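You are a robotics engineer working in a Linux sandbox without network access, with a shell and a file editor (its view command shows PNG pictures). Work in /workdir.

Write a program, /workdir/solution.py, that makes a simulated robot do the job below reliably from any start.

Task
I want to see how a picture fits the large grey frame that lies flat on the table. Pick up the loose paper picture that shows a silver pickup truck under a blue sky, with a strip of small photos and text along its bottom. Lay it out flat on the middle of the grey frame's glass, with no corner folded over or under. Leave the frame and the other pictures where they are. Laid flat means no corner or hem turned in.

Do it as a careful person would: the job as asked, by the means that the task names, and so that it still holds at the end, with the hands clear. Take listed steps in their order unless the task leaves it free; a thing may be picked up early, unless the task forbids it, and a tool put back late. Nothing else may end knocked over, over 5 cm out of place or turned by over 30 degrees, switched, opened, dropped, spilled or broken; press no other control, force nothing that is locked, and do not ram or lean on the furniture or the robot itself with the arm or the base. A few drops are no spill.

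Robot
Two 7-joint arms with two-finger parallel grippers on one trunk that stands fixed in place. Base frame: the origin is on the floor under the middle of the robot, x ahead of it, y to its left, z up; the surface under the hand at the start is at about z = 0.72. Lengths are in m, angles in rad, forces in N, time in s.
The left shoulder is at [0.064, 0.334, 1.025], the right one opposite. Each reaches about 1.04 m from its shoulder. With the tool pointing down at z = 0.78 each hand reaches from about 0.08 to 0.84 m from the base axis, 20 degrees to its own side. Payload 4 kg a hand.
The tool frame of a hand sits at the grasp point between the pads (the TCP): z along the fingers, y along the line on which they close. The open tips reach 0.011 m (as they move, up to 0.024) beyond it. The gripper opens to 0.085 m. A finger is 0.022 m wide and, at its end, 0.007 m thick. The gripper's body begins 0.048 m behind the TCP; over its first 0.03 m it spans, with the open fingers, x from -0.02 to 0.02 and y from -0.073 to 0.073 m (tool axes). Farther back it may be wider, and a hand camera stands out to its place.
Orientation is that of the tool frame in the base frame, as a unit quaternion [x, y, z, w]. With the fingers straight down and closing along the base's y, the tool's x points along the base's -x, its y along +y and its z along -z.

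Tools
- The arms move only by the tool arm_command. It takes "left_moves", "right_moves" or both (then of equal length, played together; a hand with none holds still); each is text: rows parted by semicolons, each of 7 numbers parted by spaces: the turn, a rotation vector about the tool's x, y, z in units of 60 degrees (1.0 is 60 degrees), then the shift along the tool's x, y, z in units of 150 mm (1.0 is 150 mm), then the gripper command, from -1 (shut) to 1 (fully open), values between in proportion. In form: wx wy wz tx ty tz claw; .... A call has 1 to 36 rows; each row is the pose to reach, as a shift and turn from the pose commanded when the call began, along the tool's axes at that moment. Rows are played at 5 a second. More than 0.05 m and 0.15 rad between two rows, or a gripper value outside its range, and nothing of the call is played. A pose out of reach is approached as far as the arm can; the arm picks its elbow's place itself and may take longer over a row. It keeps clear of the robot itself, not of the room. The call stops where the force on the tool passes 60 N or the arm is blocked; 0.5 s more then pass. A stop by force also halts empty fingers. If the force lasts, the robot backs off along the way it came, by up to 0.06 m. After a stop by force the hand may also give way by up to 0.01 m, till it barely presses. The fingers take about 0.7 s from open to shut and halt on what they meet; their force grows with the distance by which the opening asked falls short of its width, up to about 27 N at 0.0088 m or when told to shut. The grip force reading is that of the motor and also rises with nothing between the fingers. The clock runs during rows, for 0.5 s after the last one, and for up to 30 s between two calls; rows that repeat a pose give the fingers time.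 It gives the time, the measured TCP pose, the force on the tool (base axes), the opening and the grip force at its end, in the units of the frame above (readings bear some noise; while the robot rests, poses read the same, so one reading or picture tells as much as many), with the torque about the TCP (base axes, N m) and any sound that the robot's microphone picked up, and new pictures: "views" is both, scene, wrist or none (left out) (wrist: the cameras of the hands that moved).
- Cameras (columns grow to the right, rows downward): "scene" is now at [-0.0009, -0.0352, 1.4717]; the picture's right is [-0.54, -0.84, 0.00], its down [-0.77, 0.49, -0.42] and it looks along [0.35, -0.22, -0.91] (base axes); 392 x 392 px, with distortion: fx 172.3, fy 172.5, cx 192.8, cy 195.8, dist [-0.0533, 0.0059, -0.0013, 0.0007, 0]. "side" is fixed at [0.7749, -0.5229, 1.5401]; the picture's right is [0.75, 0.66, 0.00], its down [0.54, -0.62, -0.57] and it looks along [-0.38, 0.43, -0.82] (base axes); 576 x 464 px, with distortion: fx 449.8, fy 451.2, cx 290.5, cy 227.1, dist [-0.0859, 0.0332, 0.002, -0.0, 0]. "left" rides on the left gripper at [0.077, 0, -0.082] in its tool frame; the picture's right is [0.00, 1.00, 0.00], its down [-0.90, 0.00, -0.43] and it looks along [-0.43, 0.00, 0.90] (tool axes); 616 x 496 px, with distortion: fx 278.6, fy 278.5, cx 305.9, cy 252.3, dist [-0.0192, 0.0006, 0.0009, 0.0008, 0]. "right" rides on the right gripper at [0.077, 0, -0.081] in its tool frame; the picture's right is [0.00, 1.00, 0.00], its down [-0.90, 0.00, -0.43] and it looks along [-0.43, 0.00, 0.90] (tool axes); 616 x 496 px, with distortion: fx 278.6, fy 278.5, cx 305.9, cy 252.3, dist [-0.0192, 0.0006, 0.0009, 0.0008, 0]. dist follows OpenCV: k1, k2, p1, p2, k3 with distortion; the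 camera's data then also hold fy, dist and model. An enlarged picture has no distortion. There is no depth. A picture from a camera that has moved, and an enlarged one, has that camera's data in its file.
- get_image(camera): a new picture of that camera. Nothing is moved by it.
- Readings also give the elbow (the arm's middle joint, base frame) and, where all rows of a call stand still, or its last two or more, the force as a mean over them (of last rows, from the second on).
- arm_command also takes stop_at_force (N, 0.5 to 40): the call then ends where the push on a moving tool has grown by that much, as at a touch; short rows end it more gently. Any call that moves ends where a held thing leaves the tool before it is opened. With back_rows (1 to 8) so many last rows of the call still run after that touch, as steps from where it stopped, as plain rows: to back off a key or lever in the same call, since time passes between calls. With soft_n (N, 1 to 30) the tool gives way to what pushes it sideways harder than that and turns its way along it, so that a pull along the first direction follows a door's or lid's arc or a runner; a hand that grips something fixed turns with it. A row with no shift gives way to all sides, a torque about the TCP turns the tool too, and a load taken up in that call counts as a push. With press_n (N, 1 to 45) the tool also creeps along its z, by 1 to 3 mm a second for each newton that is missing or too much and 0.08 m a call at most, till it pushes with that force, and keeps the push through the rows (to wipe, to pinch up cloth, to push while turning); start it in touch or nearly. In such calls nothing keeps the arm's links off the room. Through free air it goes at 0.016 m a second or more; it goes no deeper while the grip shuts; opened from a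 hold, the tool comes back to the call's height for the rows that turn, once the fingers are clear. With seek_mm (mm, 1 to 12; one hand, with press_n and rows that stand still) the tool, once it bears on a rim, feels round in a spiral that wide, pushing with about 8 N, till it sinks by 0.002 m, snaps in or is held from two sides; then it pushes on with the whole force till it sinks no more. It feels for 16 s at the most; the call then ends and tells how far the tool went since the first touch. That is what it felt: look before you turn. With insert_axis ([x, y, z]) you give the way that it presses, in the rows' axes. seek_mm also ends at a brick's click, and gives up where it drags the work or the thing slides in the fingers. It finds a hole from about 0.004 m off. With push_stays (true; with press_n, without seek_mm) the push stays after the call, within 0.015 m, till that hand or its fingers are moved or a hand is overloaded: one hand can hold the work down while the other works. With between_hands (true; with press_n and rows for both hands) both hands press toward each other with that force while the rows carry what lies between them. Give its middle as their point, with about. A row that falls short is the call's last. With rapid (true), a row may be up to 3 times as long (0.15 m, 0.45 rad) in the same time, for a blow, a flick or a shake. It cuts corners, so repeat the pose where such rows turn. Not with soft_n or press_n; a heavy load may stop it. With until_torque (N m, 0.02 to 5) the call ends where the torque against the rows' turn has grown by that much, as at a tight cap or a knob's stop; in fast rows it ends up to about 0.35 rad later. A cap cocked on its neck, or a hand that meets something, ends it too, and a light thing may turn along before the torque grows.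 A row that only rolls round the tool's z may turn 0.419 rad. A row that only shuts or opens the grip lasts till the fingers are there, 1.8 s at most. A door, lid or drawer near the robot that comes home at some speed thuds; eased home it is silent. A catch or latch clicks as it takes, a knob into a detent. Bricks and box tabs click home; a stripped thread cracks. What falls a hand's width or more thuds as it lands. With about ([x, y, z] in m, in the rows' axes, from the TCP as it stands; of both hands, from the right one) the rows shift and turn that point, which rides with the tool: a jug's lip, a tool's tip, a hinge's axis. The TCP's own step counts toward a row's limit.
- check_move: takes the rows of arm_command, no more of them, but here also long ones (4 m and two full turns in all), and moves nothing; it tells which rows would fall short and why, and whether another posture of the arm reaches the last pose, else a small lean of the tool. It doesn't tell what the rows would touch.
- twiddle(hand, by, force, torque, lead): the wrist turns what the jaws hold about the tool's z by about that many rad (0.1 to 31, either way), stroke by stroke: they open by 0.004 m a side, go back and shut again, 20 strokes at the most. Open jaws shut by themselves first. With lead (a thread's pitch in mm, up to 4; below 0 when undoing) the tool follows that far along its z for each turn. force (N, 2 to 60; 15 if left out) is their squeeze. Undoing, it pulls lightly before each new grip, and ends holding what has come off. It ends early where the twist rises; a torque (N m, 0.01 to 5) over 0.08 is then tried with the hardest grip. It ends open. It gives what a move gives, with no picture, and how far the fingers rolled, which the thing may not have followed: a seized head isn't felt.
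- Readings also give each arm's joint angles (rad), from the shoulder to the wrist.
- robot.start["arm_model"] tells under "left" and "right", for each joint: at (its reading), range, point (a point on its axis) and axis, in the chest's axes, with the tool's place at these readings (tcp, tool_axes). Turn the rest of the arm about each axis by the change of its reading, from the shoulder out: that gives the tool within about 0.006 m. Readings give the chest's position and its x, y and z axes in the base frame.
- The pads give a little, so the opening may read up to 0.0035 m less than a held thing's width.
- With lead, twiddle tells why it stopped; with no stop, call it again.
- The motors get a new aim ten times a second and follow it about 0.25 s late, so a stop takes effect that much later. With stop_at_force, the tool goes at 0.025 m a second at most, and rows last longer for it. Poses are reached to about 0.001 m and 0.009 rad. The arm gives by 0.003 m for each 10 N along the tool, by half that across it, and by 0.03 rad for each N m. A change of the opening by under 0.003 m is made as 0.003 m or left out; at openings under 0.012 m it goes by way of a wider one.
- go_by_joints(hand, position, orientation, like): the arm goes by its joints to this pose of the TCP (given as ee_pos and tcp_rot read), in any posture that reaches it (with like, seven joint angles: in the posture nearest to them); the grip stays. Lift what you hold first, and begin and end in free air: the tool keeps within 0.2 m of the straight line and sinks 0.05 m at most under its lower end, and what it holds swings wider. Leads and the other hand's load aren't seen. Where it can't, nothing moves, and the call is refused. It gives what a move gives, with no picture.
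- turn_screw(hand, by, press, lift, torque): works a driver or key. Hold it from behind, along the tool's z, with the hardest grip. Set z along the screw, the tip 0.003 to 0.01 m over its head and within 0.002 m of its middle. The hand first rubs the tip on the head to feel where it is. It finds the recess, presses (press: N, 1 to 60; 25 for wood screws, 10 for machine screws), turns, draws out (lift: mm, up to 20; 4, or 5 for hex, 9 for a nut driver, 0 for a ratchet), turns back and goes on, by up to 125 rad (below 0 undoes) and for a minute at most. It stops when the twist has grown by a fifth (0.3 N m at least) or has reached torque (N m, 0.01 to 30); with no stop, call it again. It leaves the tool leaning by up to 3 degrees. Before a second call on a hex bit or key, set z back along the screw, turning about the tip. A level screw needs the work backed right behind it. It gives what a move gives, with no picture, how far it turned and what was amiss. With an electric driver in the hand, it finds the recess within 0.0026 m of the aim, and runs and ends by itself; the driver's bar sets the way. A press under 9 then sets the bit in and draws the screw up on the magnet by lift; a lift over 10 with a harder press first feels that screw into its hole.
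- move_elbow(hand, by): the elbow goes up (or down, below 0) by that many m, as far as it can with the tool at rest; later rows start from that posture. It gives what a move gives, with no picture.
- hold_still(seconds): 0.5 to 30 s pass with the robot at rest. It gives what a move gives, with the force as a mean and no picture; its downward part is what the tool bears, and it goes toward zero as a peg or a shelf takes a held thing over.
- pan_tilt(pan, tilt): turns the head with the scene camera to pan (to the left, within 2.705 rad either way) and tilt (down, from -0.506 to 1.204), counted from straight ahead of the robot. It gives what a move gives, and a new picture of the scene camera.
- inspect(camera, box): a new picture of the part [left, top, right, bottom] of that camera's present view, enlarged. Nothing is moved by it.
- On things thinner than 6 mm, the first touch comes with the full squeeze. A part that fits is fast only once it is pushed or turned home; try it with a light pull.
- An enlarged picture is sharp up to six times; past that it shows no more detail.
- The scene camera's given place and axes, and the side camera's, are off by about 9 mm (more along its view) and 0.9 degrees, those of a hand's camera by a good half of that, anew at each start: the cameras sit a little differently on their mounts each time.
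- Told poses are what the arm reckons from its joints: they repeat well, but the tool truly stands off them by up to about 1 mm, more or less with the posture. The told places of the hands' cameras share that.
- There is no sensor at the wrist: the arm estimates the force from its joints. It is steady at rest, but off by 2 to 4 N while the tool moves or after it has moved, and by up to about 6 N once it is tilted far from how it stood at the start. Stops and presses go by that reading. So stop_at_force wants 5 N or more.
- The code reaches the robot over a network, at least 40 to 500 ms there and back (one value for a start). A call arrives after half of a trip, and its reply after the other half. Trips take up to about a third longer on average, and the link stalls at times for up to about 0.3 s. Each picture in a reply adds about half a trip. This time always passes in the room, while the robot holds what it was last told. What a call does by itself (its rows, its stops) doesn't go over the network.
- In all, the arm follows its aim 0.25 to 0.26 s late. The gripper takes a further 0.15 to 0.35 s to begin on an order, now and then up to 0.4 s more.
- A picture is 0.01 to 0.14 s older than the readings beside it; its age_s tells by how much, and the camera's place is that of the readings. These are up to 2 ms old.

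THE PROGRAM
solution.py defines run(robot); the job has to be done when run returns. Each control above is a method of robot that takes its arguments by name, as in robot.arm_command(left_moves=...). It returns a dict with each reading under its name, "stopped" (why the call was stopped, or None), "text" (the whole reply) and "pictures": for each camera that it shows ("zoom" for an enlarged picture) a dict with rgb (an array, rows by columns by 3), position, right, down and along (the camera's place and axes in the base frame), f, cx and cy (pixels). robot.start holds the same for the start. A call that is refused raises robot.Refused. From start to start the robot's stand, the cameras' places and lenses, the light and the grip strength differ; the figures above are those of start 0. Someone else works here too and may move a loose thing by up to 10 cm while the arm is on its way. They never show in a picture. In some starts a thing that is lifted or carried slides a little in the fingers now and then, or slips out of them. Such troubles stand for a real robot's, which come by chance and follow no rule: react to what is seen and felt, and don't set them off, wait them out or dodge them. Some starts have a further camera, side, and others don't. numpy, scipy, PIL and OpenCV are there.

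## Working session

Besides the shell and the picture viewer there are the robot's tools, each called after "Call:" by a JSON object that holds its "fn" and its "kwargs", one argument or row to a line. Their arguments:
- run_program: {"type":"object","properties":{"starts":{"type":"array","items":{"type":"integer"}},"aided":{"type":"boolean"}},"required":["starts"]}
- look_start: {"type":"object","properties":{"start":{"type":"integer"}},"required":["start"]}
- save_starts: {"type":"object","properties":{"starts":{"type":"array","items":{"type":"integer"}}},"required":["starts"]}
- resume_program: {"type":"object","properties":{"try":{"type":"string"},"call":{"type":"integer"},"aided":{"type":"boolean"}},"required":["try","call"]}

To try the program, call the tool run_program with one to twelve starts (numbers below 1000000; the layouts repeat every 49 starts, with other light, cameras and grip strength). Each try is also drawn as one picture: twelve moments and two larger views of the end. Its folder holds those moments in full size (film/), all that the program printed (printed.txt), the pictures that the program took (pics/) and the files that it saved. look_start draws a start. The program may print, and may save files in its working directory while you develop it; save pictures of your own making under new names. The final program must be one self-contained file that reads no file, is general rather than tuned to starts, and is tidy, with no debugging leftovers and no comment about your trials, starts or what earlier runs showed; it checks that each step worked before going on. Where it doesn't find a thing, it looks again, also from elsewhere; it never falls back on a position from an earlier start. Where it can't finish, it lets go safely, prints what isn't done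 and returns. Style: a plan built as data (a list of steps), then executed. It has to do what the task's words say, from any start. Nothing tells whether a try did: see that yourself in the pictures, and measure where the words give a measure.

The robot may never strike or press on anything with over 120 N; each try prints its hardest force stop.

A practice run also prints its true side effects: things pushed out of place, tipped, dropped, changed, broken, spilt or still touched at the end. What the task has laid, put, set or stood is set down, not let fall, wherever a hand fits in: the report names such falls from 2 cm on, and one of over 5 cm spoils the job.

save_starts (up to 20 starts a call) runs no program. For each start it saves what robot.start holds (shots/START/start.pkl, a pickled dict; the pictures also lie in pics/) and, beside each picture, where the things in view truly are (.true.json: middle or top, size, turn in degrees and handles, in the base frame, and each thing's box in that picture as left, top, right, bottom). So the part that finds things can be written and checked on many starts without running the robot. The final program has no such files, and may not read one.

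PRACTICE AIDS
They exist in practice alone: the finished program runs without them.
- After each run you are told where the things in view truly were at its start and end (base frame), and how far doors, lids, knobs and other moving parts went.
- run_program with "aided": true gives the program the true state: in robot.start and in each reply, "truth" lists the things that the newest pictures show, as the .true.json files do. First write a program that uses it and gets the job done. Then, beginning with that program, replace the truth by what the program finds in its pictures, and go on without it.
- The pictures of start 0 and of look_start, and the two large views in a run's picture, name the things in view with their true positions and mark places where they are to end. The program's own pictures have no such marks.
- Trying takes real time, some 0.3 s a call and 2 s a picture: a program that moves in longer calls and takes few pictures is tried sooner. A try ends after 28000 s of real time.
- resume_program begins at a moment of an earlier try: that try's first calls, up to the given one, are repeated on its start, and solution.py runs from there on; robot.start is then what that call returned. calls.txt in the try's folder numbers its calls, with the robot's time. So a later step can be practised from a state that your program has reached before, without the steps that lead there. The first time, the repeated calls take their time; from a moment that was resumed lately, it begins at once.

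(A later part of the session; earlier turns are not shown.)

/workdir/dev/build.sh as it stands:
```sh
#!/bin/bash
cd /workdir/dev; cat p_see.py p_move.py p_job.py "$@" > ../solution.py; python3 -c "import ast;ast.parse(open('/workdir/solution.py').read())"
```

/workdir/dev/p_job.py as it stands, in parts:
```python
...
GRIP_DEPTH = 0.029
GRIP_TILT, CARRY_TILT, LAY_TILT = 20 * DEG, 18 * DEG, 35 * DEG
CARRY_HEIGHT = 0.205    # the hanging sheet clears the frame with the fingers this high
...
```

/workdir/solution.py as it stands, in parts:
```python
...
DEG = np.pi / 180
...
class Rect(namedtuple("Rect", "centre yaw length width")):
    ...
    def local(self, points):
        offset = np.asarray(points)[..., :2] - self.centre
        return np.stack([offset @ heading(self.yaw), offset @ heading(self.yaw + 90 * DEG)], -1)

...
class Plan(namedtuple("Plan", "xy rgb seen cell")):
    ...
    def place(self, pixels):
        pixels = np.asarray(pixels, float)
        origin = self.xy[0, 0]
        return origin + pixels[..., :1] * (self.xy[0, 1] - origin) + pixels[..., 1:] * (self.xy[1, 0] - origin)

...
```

View /workdir/runs/015_start0/film.png

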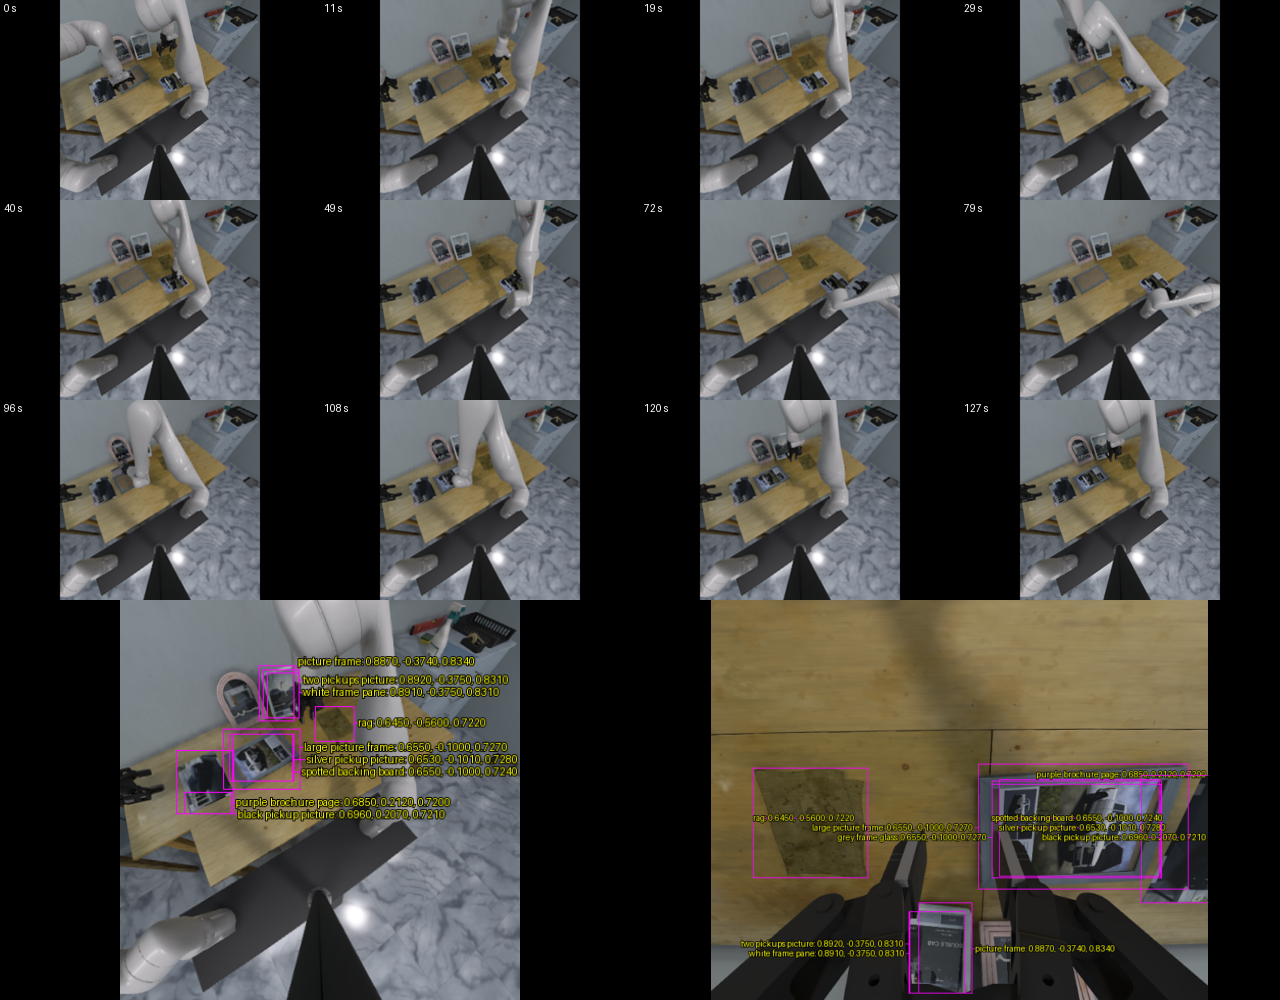

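```bash
cd /workdir/runs; for s in 0 2 3; do echo "--- $s"; grep -v "^      " 015_start$s/log.txt | cut -c1-150 | sed -n '/take it/,$p' | head -70; done
```

```text
--- 0
== take it by its faces t 81.3
    > right 21 {} t 86.3 [0.296, -0.6303, 0.9245] err 0.0015 F [-1.1, -0.6, 0.6] w 0.0015 q [-1.81, 0.74, -0.06, 2.34, 1.78, -1.22, -1.64] 
== lift it t 86.3
    > right 36 {} t 95.6 [0.6295, -0.0998, 0.9261] err 0.0016 F [0.9, 0.0, -0.8] w 0.0015 q [0.58, 0.77, -0.11, 2.19, -0.66, -1.16, -1.39] 
== carry it to the frame t 95.6
    > right 24 {} t 102.2 [0.565, -0.1023, 0.7614] err 0.0011 F [-1.2, -1.7, -2.0] w 0.0015 q [0.57, 1.02, -0.18, 2.21, -0.67, -1.12, -1.49] 
== lay it on the glass t 102.2
    > right 2 {} t 104.0 [0.5641, -0.1025, 0.7607] err 0.0012 F [-1.4, -1.4, -2.1] w 0.0165 q [0.57, 1.02, -0.18, 2.21, -0.67, -1.12, -1.49] 
    > right 9 {} t 106.8 [0.5209, -0.1054, 0.7624] err 0.0008 F [1.1, -1.0, -3.3] w 0.0165 q [0.63, 1.03, -0.21, 2.32, -0.71, -1.22, -1.55] 
    > right 4 {} t 108.4 [0.5212, -0.1055, 0.8415] err 0.0008 F [-1.3, -0.8, -1.2] w 0.0165 q [0.57, 0.64, -0.2, 2.26, -0.96, -0.7, -1.19] 
== let go t 108.4
    > right 5 {} t 110.5 [0.5206, -0.1056, 0.9899] err 0.0006 F [-0.8, -2.6, -0.9] w 0.0165 q [0.57, 0.26, -0.18, 2.11, -1.76, -0.52, -0.28] 
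    > right 2 {} t 112.1 [0.5203, -0.1051, 0.9901] err 0.0006 F [-1.3, -1.8, -1.2] w 0.0365 q [0.57, 0.26, -0.18, 2.11, -1.77, -0.52, -0.28] 
    > right 8 {} t 122.7 [0.6436, -0.1067, 1.0546] err 0.0019 F [0.1, -1.4, -2.9] w 0.0365 q [0.63, 0.81, 0.85, 0.76, -0.63, 1.66, -2.59] 
== centre it and check it t 122.7
    > right 8 {} t 127.3 [0.5013, -0.2993, 0.9904] err 0.0015 F [-2.0, 1.1, -0.3] w 0.0365 q [0.79, 0.53, 1.13, 1.62, -0.49, 1.3, -2.73] 
== clear the hands t 127.3
--- 2
== take it by its faces t 69.0
    > right 21 {} t 73.8 [0.3145, -0.6379, 0.9232] err 0.0012 F [1.9, -2.5, -4.6] w 0.0012 q [-1.78, 0.75, -0.11, 2.33, 1.72, -1.19, -1.65] 
== lift it t 73.8
    > right 34 {} t 82.1 [0.6296, -0.1503, 0.9265] err 0.0023 F [0.9, -4.7, -2.4] w 0.0012 q [0.4, 0.76, -0.18, 2.28, -0.53, -1.22, -1.4] 
== carry it to the frame t 82.1
    > right 2 {} t 86.2 [0.6038, -0.1533, 0.8587] err 0.0004 F [1.1, -2.8, -0.9] w 0.0213 q [0.42, 0.94, -0.18, 2.32, -0.51, -1.38, -1.49] 
    > right 2 {} t 87.7 [0.6038, -0.1533, 0.8587] err 0.0000 F [0.9, -2.9, -0.8] w 0.0012 q [0.42, 0.94, -0.18, 2.32, -0.51, -1.38, -1.49] 
!! emulated slip
== lay it on the glass t 87.7
    > right 33 {} t 95.4 [0.3145, -0.6205, 0.9248] err 0.0014 F [1.9, -3.4, -2.7] w 0.0012 q [-1.76, 0.74, -0.06, 2.37, 1.72, -1.22, -1.61] 
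    > right 23 {} t 100.6 [0.25, -0.6194, 0.7597] err 0.0009 F [0.1, -2.0, 0.3] w 0.0012 q [-1.74, 1.02, 0.07, 2.31, 1.66, -1.0, -1.34] 
    > right 2 {} t 102.0 [0.2496, -0.6196, 0.76] err 0.0005 F [-0.6, -4.2, -0.8] w 0.0163 q [-1.74, 1.02, 0.07, 2.32, 1.65, -0.99, -1.33] 
    > right 9 {} t 104.4 [0.2047, -0.62, 0.7611] err 0.0002 F [1.9, -1.7, -2.6] w 0.0163 q [-1.83, 1.01, 0.14, 2.29, 1.79, -1.03, -1.36] 
    > right 4 {} t 105.8 [0.2036, -0.6202, 0.8412] err 0.0012 F [0.0, -2.7, -2.7] w 0.0163 q [-1.66, 0.62, 0.22, 2.35, 1.95, -0.97, -1.75] 
    > right 5 {} t 108.1 [0.2041, -0.6207, 0.9882] err 0.0019 F [0.5, -2.4, -0.6] w 0.0163 q [-1.56, 0.21, 0.31, 2.19, 2.27, -1.22, -2.33] 
    > right 2 {} t 109.5 [0.2041, -0.6207, 0.9882] err 0.0000 F [0.5, -2.5, -0.5] w 0.0364 q [-1.56, 0.21, 0.31, 2.19, 2.27, -1.22, -2.33] 
    > right 11 {} t 125.5 [0.3439, -0.62, 1.0056] err 0.0016 F [-1.2, -2.0, 0.1] w 0.0364 q [-0.0, 0.37, 1.15, 1.75, -0.44, 1.23, -1.87] 
== locate the picture t 125.5
    > right 5 {} t 127.7 [0.3457, -0.6204, 0.8427] err 0.0014 F [-1.1, -0.7, 1.3] w 0.0364 q [-0.17, 0.66, 0.94, 1.96, -0.7, 0.89, -1.66] 
    > right 2 {} t 128.7 [0.3461, -0.6207, 0.7663] err 0.0010 F [-0.4, -2.4, 0.2] w 0.0364 q [-0.27, 0.79, 0.78, 2.01, -0.88, 0.71, -1.52] 
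    > right 11 {'stop_at_force': 6} t 131.0 [0.3461, -0.6203, 0.7436] err 0.0173 F [-0.5, -1.1, 1.9] w 0.0364 q [-0.3, 0.84, 0.73, 2.02, -0.94, 0.66, 
    > right 10 {'press_n': 5} t 133.9 [0.2534, -0.6204, 0.7434] err 0.0005 F [1.4, -2.2, 6.4] w 0.0364 q [-0.52, 0.75, 0.66, 2.21, -1.02, 0.52, -1.14]
    > right 4 {} t 136.1 [0.2527, -0.6206, 0.7714] err 0.0021 F [-2.1, -1.4, -0.4] w 0.0364 q [-0.45, 0.7, 0.76, 2.2, -0.9, 0.6, -1.25] 
    > right 4 {} t 137.5 [0.2526, -0.621, 0.8904] err 0.0006 F [-1.3, -1.8, -0.7] w 0.0364 q [-0.2, 0.46, 1.07, 2.08, -0.53, 0.89, -1.56] 
    > right 4 {} t 138.9 [0.2583, -0.6203, 1.0042] err 0.0011 F [-0.9, -1.1, -1.7] w 0.0364 q [-0.0, 0.22, 1.24, 1.9, -0.3, 1.16, -1.78] 
== slide it over the edge t 138.9
    > right 2 {} t 141.0 [0.258, -0.6205, 1.0042] err 0.0004 F [-1.5, -1.8, -1.0] w 0.0524 q [-0.01, 0.22, 1.24, 1.9, -0.31, 1.16, -1.78] 
    > right 7 {} t 153.6 [0.1018, -0.621, 0.7296] err 0.0002 F [0.3, -2.4, -1.0] w 0.0524 q [-2.12, 1.28, 0.21, 1.93, 2.14, -1.35, -1.4] 
    > right 13 {'stop_at_force': 12} t 156.8 [0.162, -0.62, 0.7295] err 0.0007 F [-0.2, -2.9, -3.3] w 0.0524 q [-2.04, 1.28, 0.13, 2.04, 2.02, -1.25, 
    > right 2 {} t 158.9 [0.1618, -0.6204, 0.7295] err 0.0004 F [0.1, -2.0, -2.4] w 0.0015 q [-2.04, 1.28, 0.13, 2.04, 2.02, -1.25, -1.34] 
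== take it by its faces t 158.9
    > right 21 {} t 163.7 [0.315, -0.6306, 0.9242] err 0.0004 F [1.8, -2.5, -4.6] w 0.0015 q [-1.78, 0.75, -0.1, 2.33, 1.74, -1.2, -1.65] 
== lift it t 163.7
    > right 34 {} t 172.2 [0.6311, -0.1512, 0.9253] err 0.0012 F [0.1, -2.7, -2.3] w 0.0015 q [0.41, 0.76, -0.16, 2.28, -0.52, -1.21, -1.41] 
== carry it to the frame t 172.2
    > right 23 {} t 178.1 [0.5667, -0.1539, 0.761] err 0.0007 F [0.5, -2.7, 0.5] w 0.0015 q [0.4, 1.04, -0.21, 2.3, -0.51, -1.22, -1.5] 
== lay it on the glass t 178.1
    > right 2 {} t 179.5 [0.5668, -0.1537, 0.7612] err 0.0003 F [1.8, -2.8, -0.7] w 0.0163 q [0.4, 1.04, -0.21, 2.3, -0.51, -1.22, -1.5] 
    > right 9 {} t 181.9 [0.5215, -0.156, 0.7609] err 0.0008 F [1.5, -2.8, -1.8] w 0.0163 q [0.47, 1.07, -0.24, 2.42, -0.57, -1.35, -1.57] 
    > right 4 {} t 183.3 [0.5214, -0.1572, 0.8403] err 0.0007 F [-0.8, -0.8, -0.3] w 0.0163 q [0.39, 0.63, -0.26, 2.37, -0.76, -0.75, -1.26] 
== let go t 183.3
    > right 5 {} t 185.2 [0.522, -0.1559, 0.9908] err 0.0016 F [1.0, -2.8, -1.3] w 0.0163 q [0.59, 0.18, 0.01, 2.2, -1.68, -0.37, -0.28] 
    > right 2 {} t 186.6 [0.5219, -0.1564, 0.9902] err 0.0008 F [-0.3, -2.2, -1.5] w 0.0364 q [0.59, 0.18, 0.01, 2.2, -1.68, -0.37, -0.29] 
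    > right 7 {} t 196.4 [0.6572, -0.1492, 1.0518] err 0.0011 F [-1.0, -2.8, 0.1] w 0.0364 q [0.53, 0.85, 0.85, 0.67, -0.64, 1.74, -2.61] 
== centre it and check it t 196.4
    > right 7 {} t 199.8 [0.4995, -0.2991, 0.989] err 0.0014 F [-1.3, -0.6, 0.6] w 0.0364 q [0.79, 0.53, 1.13, 1.63, -0.5, 1.3, -2.72] 
== clear the hands t 199.8
--- 3
== take it by its faces t 61.4
    > right 21 {} t 66.2 [0.4156, -0.6257, 0.9253] err 0.0008 F [0.8, 3.0, -5.4] w 0.0012 q [-1.54, 0.76, -0.23, 2.33, 1.4, -1.09, -1.61] 
== lift it t 66.2
    > right 36 {} t 74.8 [0.7292, -0.1023, 0.9265] err 0.0017 F [0.4, 3.2, -3.5] w 0.0012 q [0.41, 0.83, -0.14, 1.92, -0.58, -0.96, -1.25] 
== carry it to the frame t 74.8
    > right 2 {} t 81.3 [0.6646, -0.1056, 0.7772] err 0.0004 F [-0.1, 3.1, -2.6] w 0.0216 q [0.42, 1.01, -0.18, 1.98, -0.6, -0.94, -1.31] 
    > right 2 {} t 83.0 [0.6645, -0.1055, 0.7773] err 0.0002 F [-0.1, 3.0, -2.4] w 0.0016 q [0.42, 1.01, -0.18, 1.98, -0.6, -0.94, -1.31] 
!! emulated slip
== lay it on the glass t 83.0
    > right 38 {} t 92.2 [0.4097, -0.6197, 0.9247] err 0.0005 F [2.0, 3.6, -4.0] w 0.0016 q [-1.37, 0.74, 0.02, 2.36, 1.4, -1.26, -1.62] 
    > right 23 {} t 97.3 [0.3458, -0.6189, 0.7606] err 0.0009 F [1.2, 2.0, -2.6] w 0.0016 q [-1.36, 1.03, 0.13, 2.34, 1.34, -1.12, -1.34] 
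    > right 2 {} t 98.7 [0.3462, -0.6194, 0.761] err 0.0008 F [0.4, 2.7, -3.2] w 0.0164 q [-1.36, 1.02, 0.13, 2.34, 1.34, -1.11, -1.34] 
    > right 10 {} t 101.3 [0.3011, -0.6201, 0.7618] err 0.0004 F [1.1, 3.5, -4.2] w 0.0164 q [-1.46, 1.02, 0.2, 2.34, 1.48, -1.14, -1.35] 
    > right 4 {} t 102.6 [0.3004, -0.6195, 0.841] err 0.0005 F [-0.2, 2.2, -3.2] w 0.0164 q [-1.31, 0.61, 0.25, 2.38, 1.65, -0.92, -1.79] 
    > right 5 {} t 104.2 [0.2994, -0.6193, 0.9899] err 0.0010 F [0.1, 2.2, -4.2] w 0.0164 q [-1.22, 0.18, 0.32, 2.22, 2.11, -1.04, -2.49] 
    > right 2 {} t 105.6 [0.2997, -0.6195, 0.9898] err 0.0004 F [0.5, 2.6, -3.4] w 0.0364 q [-1.22, 0.18, 0.32, 2.21, 2.11, -1.04, -2.49] 
    > right 10 {} t 118.8 [0.4387, -0.6186, 1.0032] err 0.0019 F [-0.7, 0.3, -0.8] w 0.0364 q [-0.04, 0.53, 1.05, 1.53, -0.54, 1.32, -2.0] 
== locate the picture t 118.8
    > right 5 {} t 121.7 [0.4374, -0.619, 0.8443] err 0.0003 F [-1.3, 0.7, -0.3] w 0.0364 q [-0.1, 0.78, 0.92, 1.72, -0.72, 1.02, -1.86] 
    > right 2 {} t 122.7 [0.4377, -0.6194, 0.7654] err 0.0007 F [-1.2, 1.3, -1.1] w 0.0364 q [-0.16, 0.9, 0.82, 1.77, -0.85, 0.87, -1.77] 
    > right 11 {'stop_at_force': 6} t 124.8 [0.4374, -0.6199, 0.7437] err 0.0183 F [-1.8, 1.4, -0.1] w 0.0364 q [-0.18, 0.94, 0.78, 1.77, -0.88, 0.83,
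    > right 9 {'press_n': 5} t 127.4 [0.3511, -0.6191, 0.7437] err 0.0016 F [0.5, 0.5, 4.4] w 0.0368 q [-0.29, 0.84, 0.74, 2.01, -0.94, 0.68, -1.49] 
    > right 4 {} t 128.8 [0.3501, -0.6187, 0.7711] err 0.0028 F [-0.6, 1.5, -1.5] w 0.0364 q [-0.24, 0.79, 0.8, 2.0, -0.86, 0.73, -1.55] 
    > right 4 {} t 130.2 [0.3498, -0.6193, 0.8902] err 0.0007 F [-1.0, 0.4, -1.5] w 0.0364 q [-0.09, 0.59, 1.02, 1.89, -0.59, 1.0, -1.76] 
    > right 4 {} t 131.6 [0.3542, -0.6187, 1.005] err 0.0007 F [-1.0, 0.1, -2.2] w 0.0364 q [0.0, 0.39, 1.14, 1.74, -0.45, 1.23, -1.89] 
== slide it over the edge t 131.6
    > right 2 {} t 133.5 [0.3542, -0.6189, 1.0044] err 0.0006 F [-1.1, -0.2, -2.2] w 0.0524 q [-0.0, 0.39, 1.14, 1.74, -0.45, 1.23, -1.89] 
    > right 7 {} t 148.1 [0.2008, -0.6188, 0.7294] err 0.0011 F [1.3, 5.1, -4.3] w 0.0524 q [-1.91, 1.31, 0.18, 2.1, 1.88, -1.3, -1.25] 
    > right 12 {'stop_at_force': 12} t 151.1 [0.2603, -0.6195, 0.7298] err 0.0005 F [0.1, 4.9, -3.6] w 0.0524 q [-1.8, 1.31, 0.09, 2.17, 1.71, -1.23, 
    > right 2 {} t 152.9 [0.26, -0.6191, 0.7298] err 0.0005 F [0.2, 4.0, -4.0] w 0.0016 q [-1.8, 1.31, 0.09, 2.17, 1.71, -1.23, -1.2] 
== take it by its faces t 152.9
    > right 21 {} t 157.6 [0.4168, -0.6301, 0.9255] err 0.0014 F [0.6, 4.1, -5.2] w 0.0016 q [-1.51, 0.76, -0.19, 2.32, 1.39, -1.12, -1.62] 
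== lift it t 157.6
    > right 36 {} t 166.2 [0.7281, -0.1012, 0.922] err 0.0033 F [0.2, 2.2, -4.3] w 0.0016 q [0.43, 0.84, -0.12, 1.92, -0.57, -0.96, -1.26] 
== carry it to the frame t 166.2
    > right 23 {} t 172.2 [0.6666, -0.1053, 0.7608] err 0.0004 F [-0.9, 2.7, -2.2] w 0.0016 q [0.42, 1.03, -0.17, 1.95, -0.6, -0.89, -1.31] 
== lay it on the glass t 172.2
    > right 2 {} t 173.6 [0.6666, -0.1052, 0.7609] err 0.0001 F [-0.5, 2.5, -1.8] w 0.0164 q [0.42, 1.03, -0.17, 1.95, -0.6, -0.89, -1.31] 
    > right 9 {} t 175.9 [0.622, -0.1074, 0.762] err 0.0008 F [-0.5, 3.0, -3.2] w 0.0164 q [0.45, 1.02, -0.2, 2.08, -0.61, -1.0, -1.37] 
    > right 4 {} t 177.3 [0.6215, -0.1078, 0.8406] err 0.0005 F [0.0, 3.0, -3.3] w 0.0164 q [0.48, 0.71, -0.1, 2.0, -0.96, -0.49, -1.0] 
== let go t 177.3
    > right 5 {} t 179.2 [0.6214, -0.1084, 0.9896] err 0.0007 F [0.6, 2.8, -2.9] w 0.0164 q [0.48, 0.4, -0.1, 1.87, -1.91, -0.41, 0.01] 
    > right 2 {} t 180.6 [0.6215, -0.1083, 0.9896] err 0.0001 F [0.4, 3.0, -2.9] w 0.0364 q [0.48, 0.4, -0.09, 1.87, -1.91, -0.41, 0.01] 
    > right 8 {} t 191.7 [0.6992, -0.1362, 1.0683] err 0.0013 F [-2.1, 0.9, -1.6] w 0.0364 q [0.52, 0.82, 0.84, 0.71, -0.72, 1.58, -2.57] 
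== centre it and check it t 191.7
    > right 8 {} t 194.8 [0.4997, -0.2988, 0.9897] err 0.0013 F [-1.3, 1.6, -0.6] w 0.0364 q [0.79, 0.52, 1.12, 1.63, -0.49, 1.29, -2.73] 
== clear the hands t 194.8
```

```bash
cd /workdir/runs; cat 01[2-5]_start*/log.txt | grep "> right" | sed -n 's/.* w \([-0-9.e]*\) q.*/\1/p' | awk '$1<0.004' | sort -g | uniq -c
cd /workdir/dev; ./build.sh; python3 -m pyflakes ../solution.py 2>&1 | head; wc -l ../solution.py; awk 'length>120' ../solution.py; grep -n "open(\|_log\|FAULT\|truth" ../solution.py
python3 - <<'E'
import ast,re
src=open('/workdir/solution.py').read(); t=ast.parse(src)
names=[n.name for n in ast.walk(t) if isinstance(n,(ast.FunctionDef,ast.ClassDef))]+[x.id for n in t.body if isinstance(n,ast.Assign) for tt in n.targets for x in ast.walk(tt) if isinstance(x,ast.Name)]
print([n for n in names if len(re.findall(r'\b'+n+r'\b',src))<2])
E
```

```text
     10 0.0
      1 0.0011
     29 0.0012
     10 0.0013
      8 0.0014
     30 0.0015
     55 0.0016
     34 0.0017
python3.13: No module named pyflakes
913 ../solution.py
        return (np.abs(place.local(self.sheet.centre)) < (along, across)).all() and abs(place.yaw - self.sheet.yaw) < turned
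['run', 'LAY_TILT']
```

```bash
cd /workdir/dev; python3 - <<'E'
s=open('p_job.py').read()
s=s.replace("GRIP_TILT, CARRY_TILT, LAY_TILT = 20 * DEG, 18 * DEG, 35 * DEG","GRIP_TILT, CARRY_TILT = 20 * DEG, 18 * DEG")
s=s.replace("""        return (np.abs(place.local(self.sheet.centre)) < (along, across)).all() and abs(place.yaw - self.sheet.yaw) < turned
""","""        off = np.abs([*place.local(self.sheet.centre), place.yaw - self.sheet.yaw])
        return (off < (along, across, turned)).all()
""")
open('p_job.py','w').write(s)
E
./build.sh; awk 'length>120' ../solution.py; grep -n -A3 "def lies_at" ../solution.py; md5sum ../solution.py; tail -5 ../solution.py
```

```text
702:    def lies_at(self, place, along, across, turned):
703-        off = np.abs([*place.local(self.sheet.centre), place.yaw - self.sheet.yaw])
704-        return (off < (along, across, turned)).all()
705-
961beb60214c547b7233b9dcae8d63b0  ../solution.py
                job.give_up()
                print("Not done:", ", ".join(names[index:]))
                return
            index = names.index("find the frame" if isinstance(setback, FrameLost) else step.go_back_to)
    print("Done: the picture lies flat on the middle of the glass.")
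```

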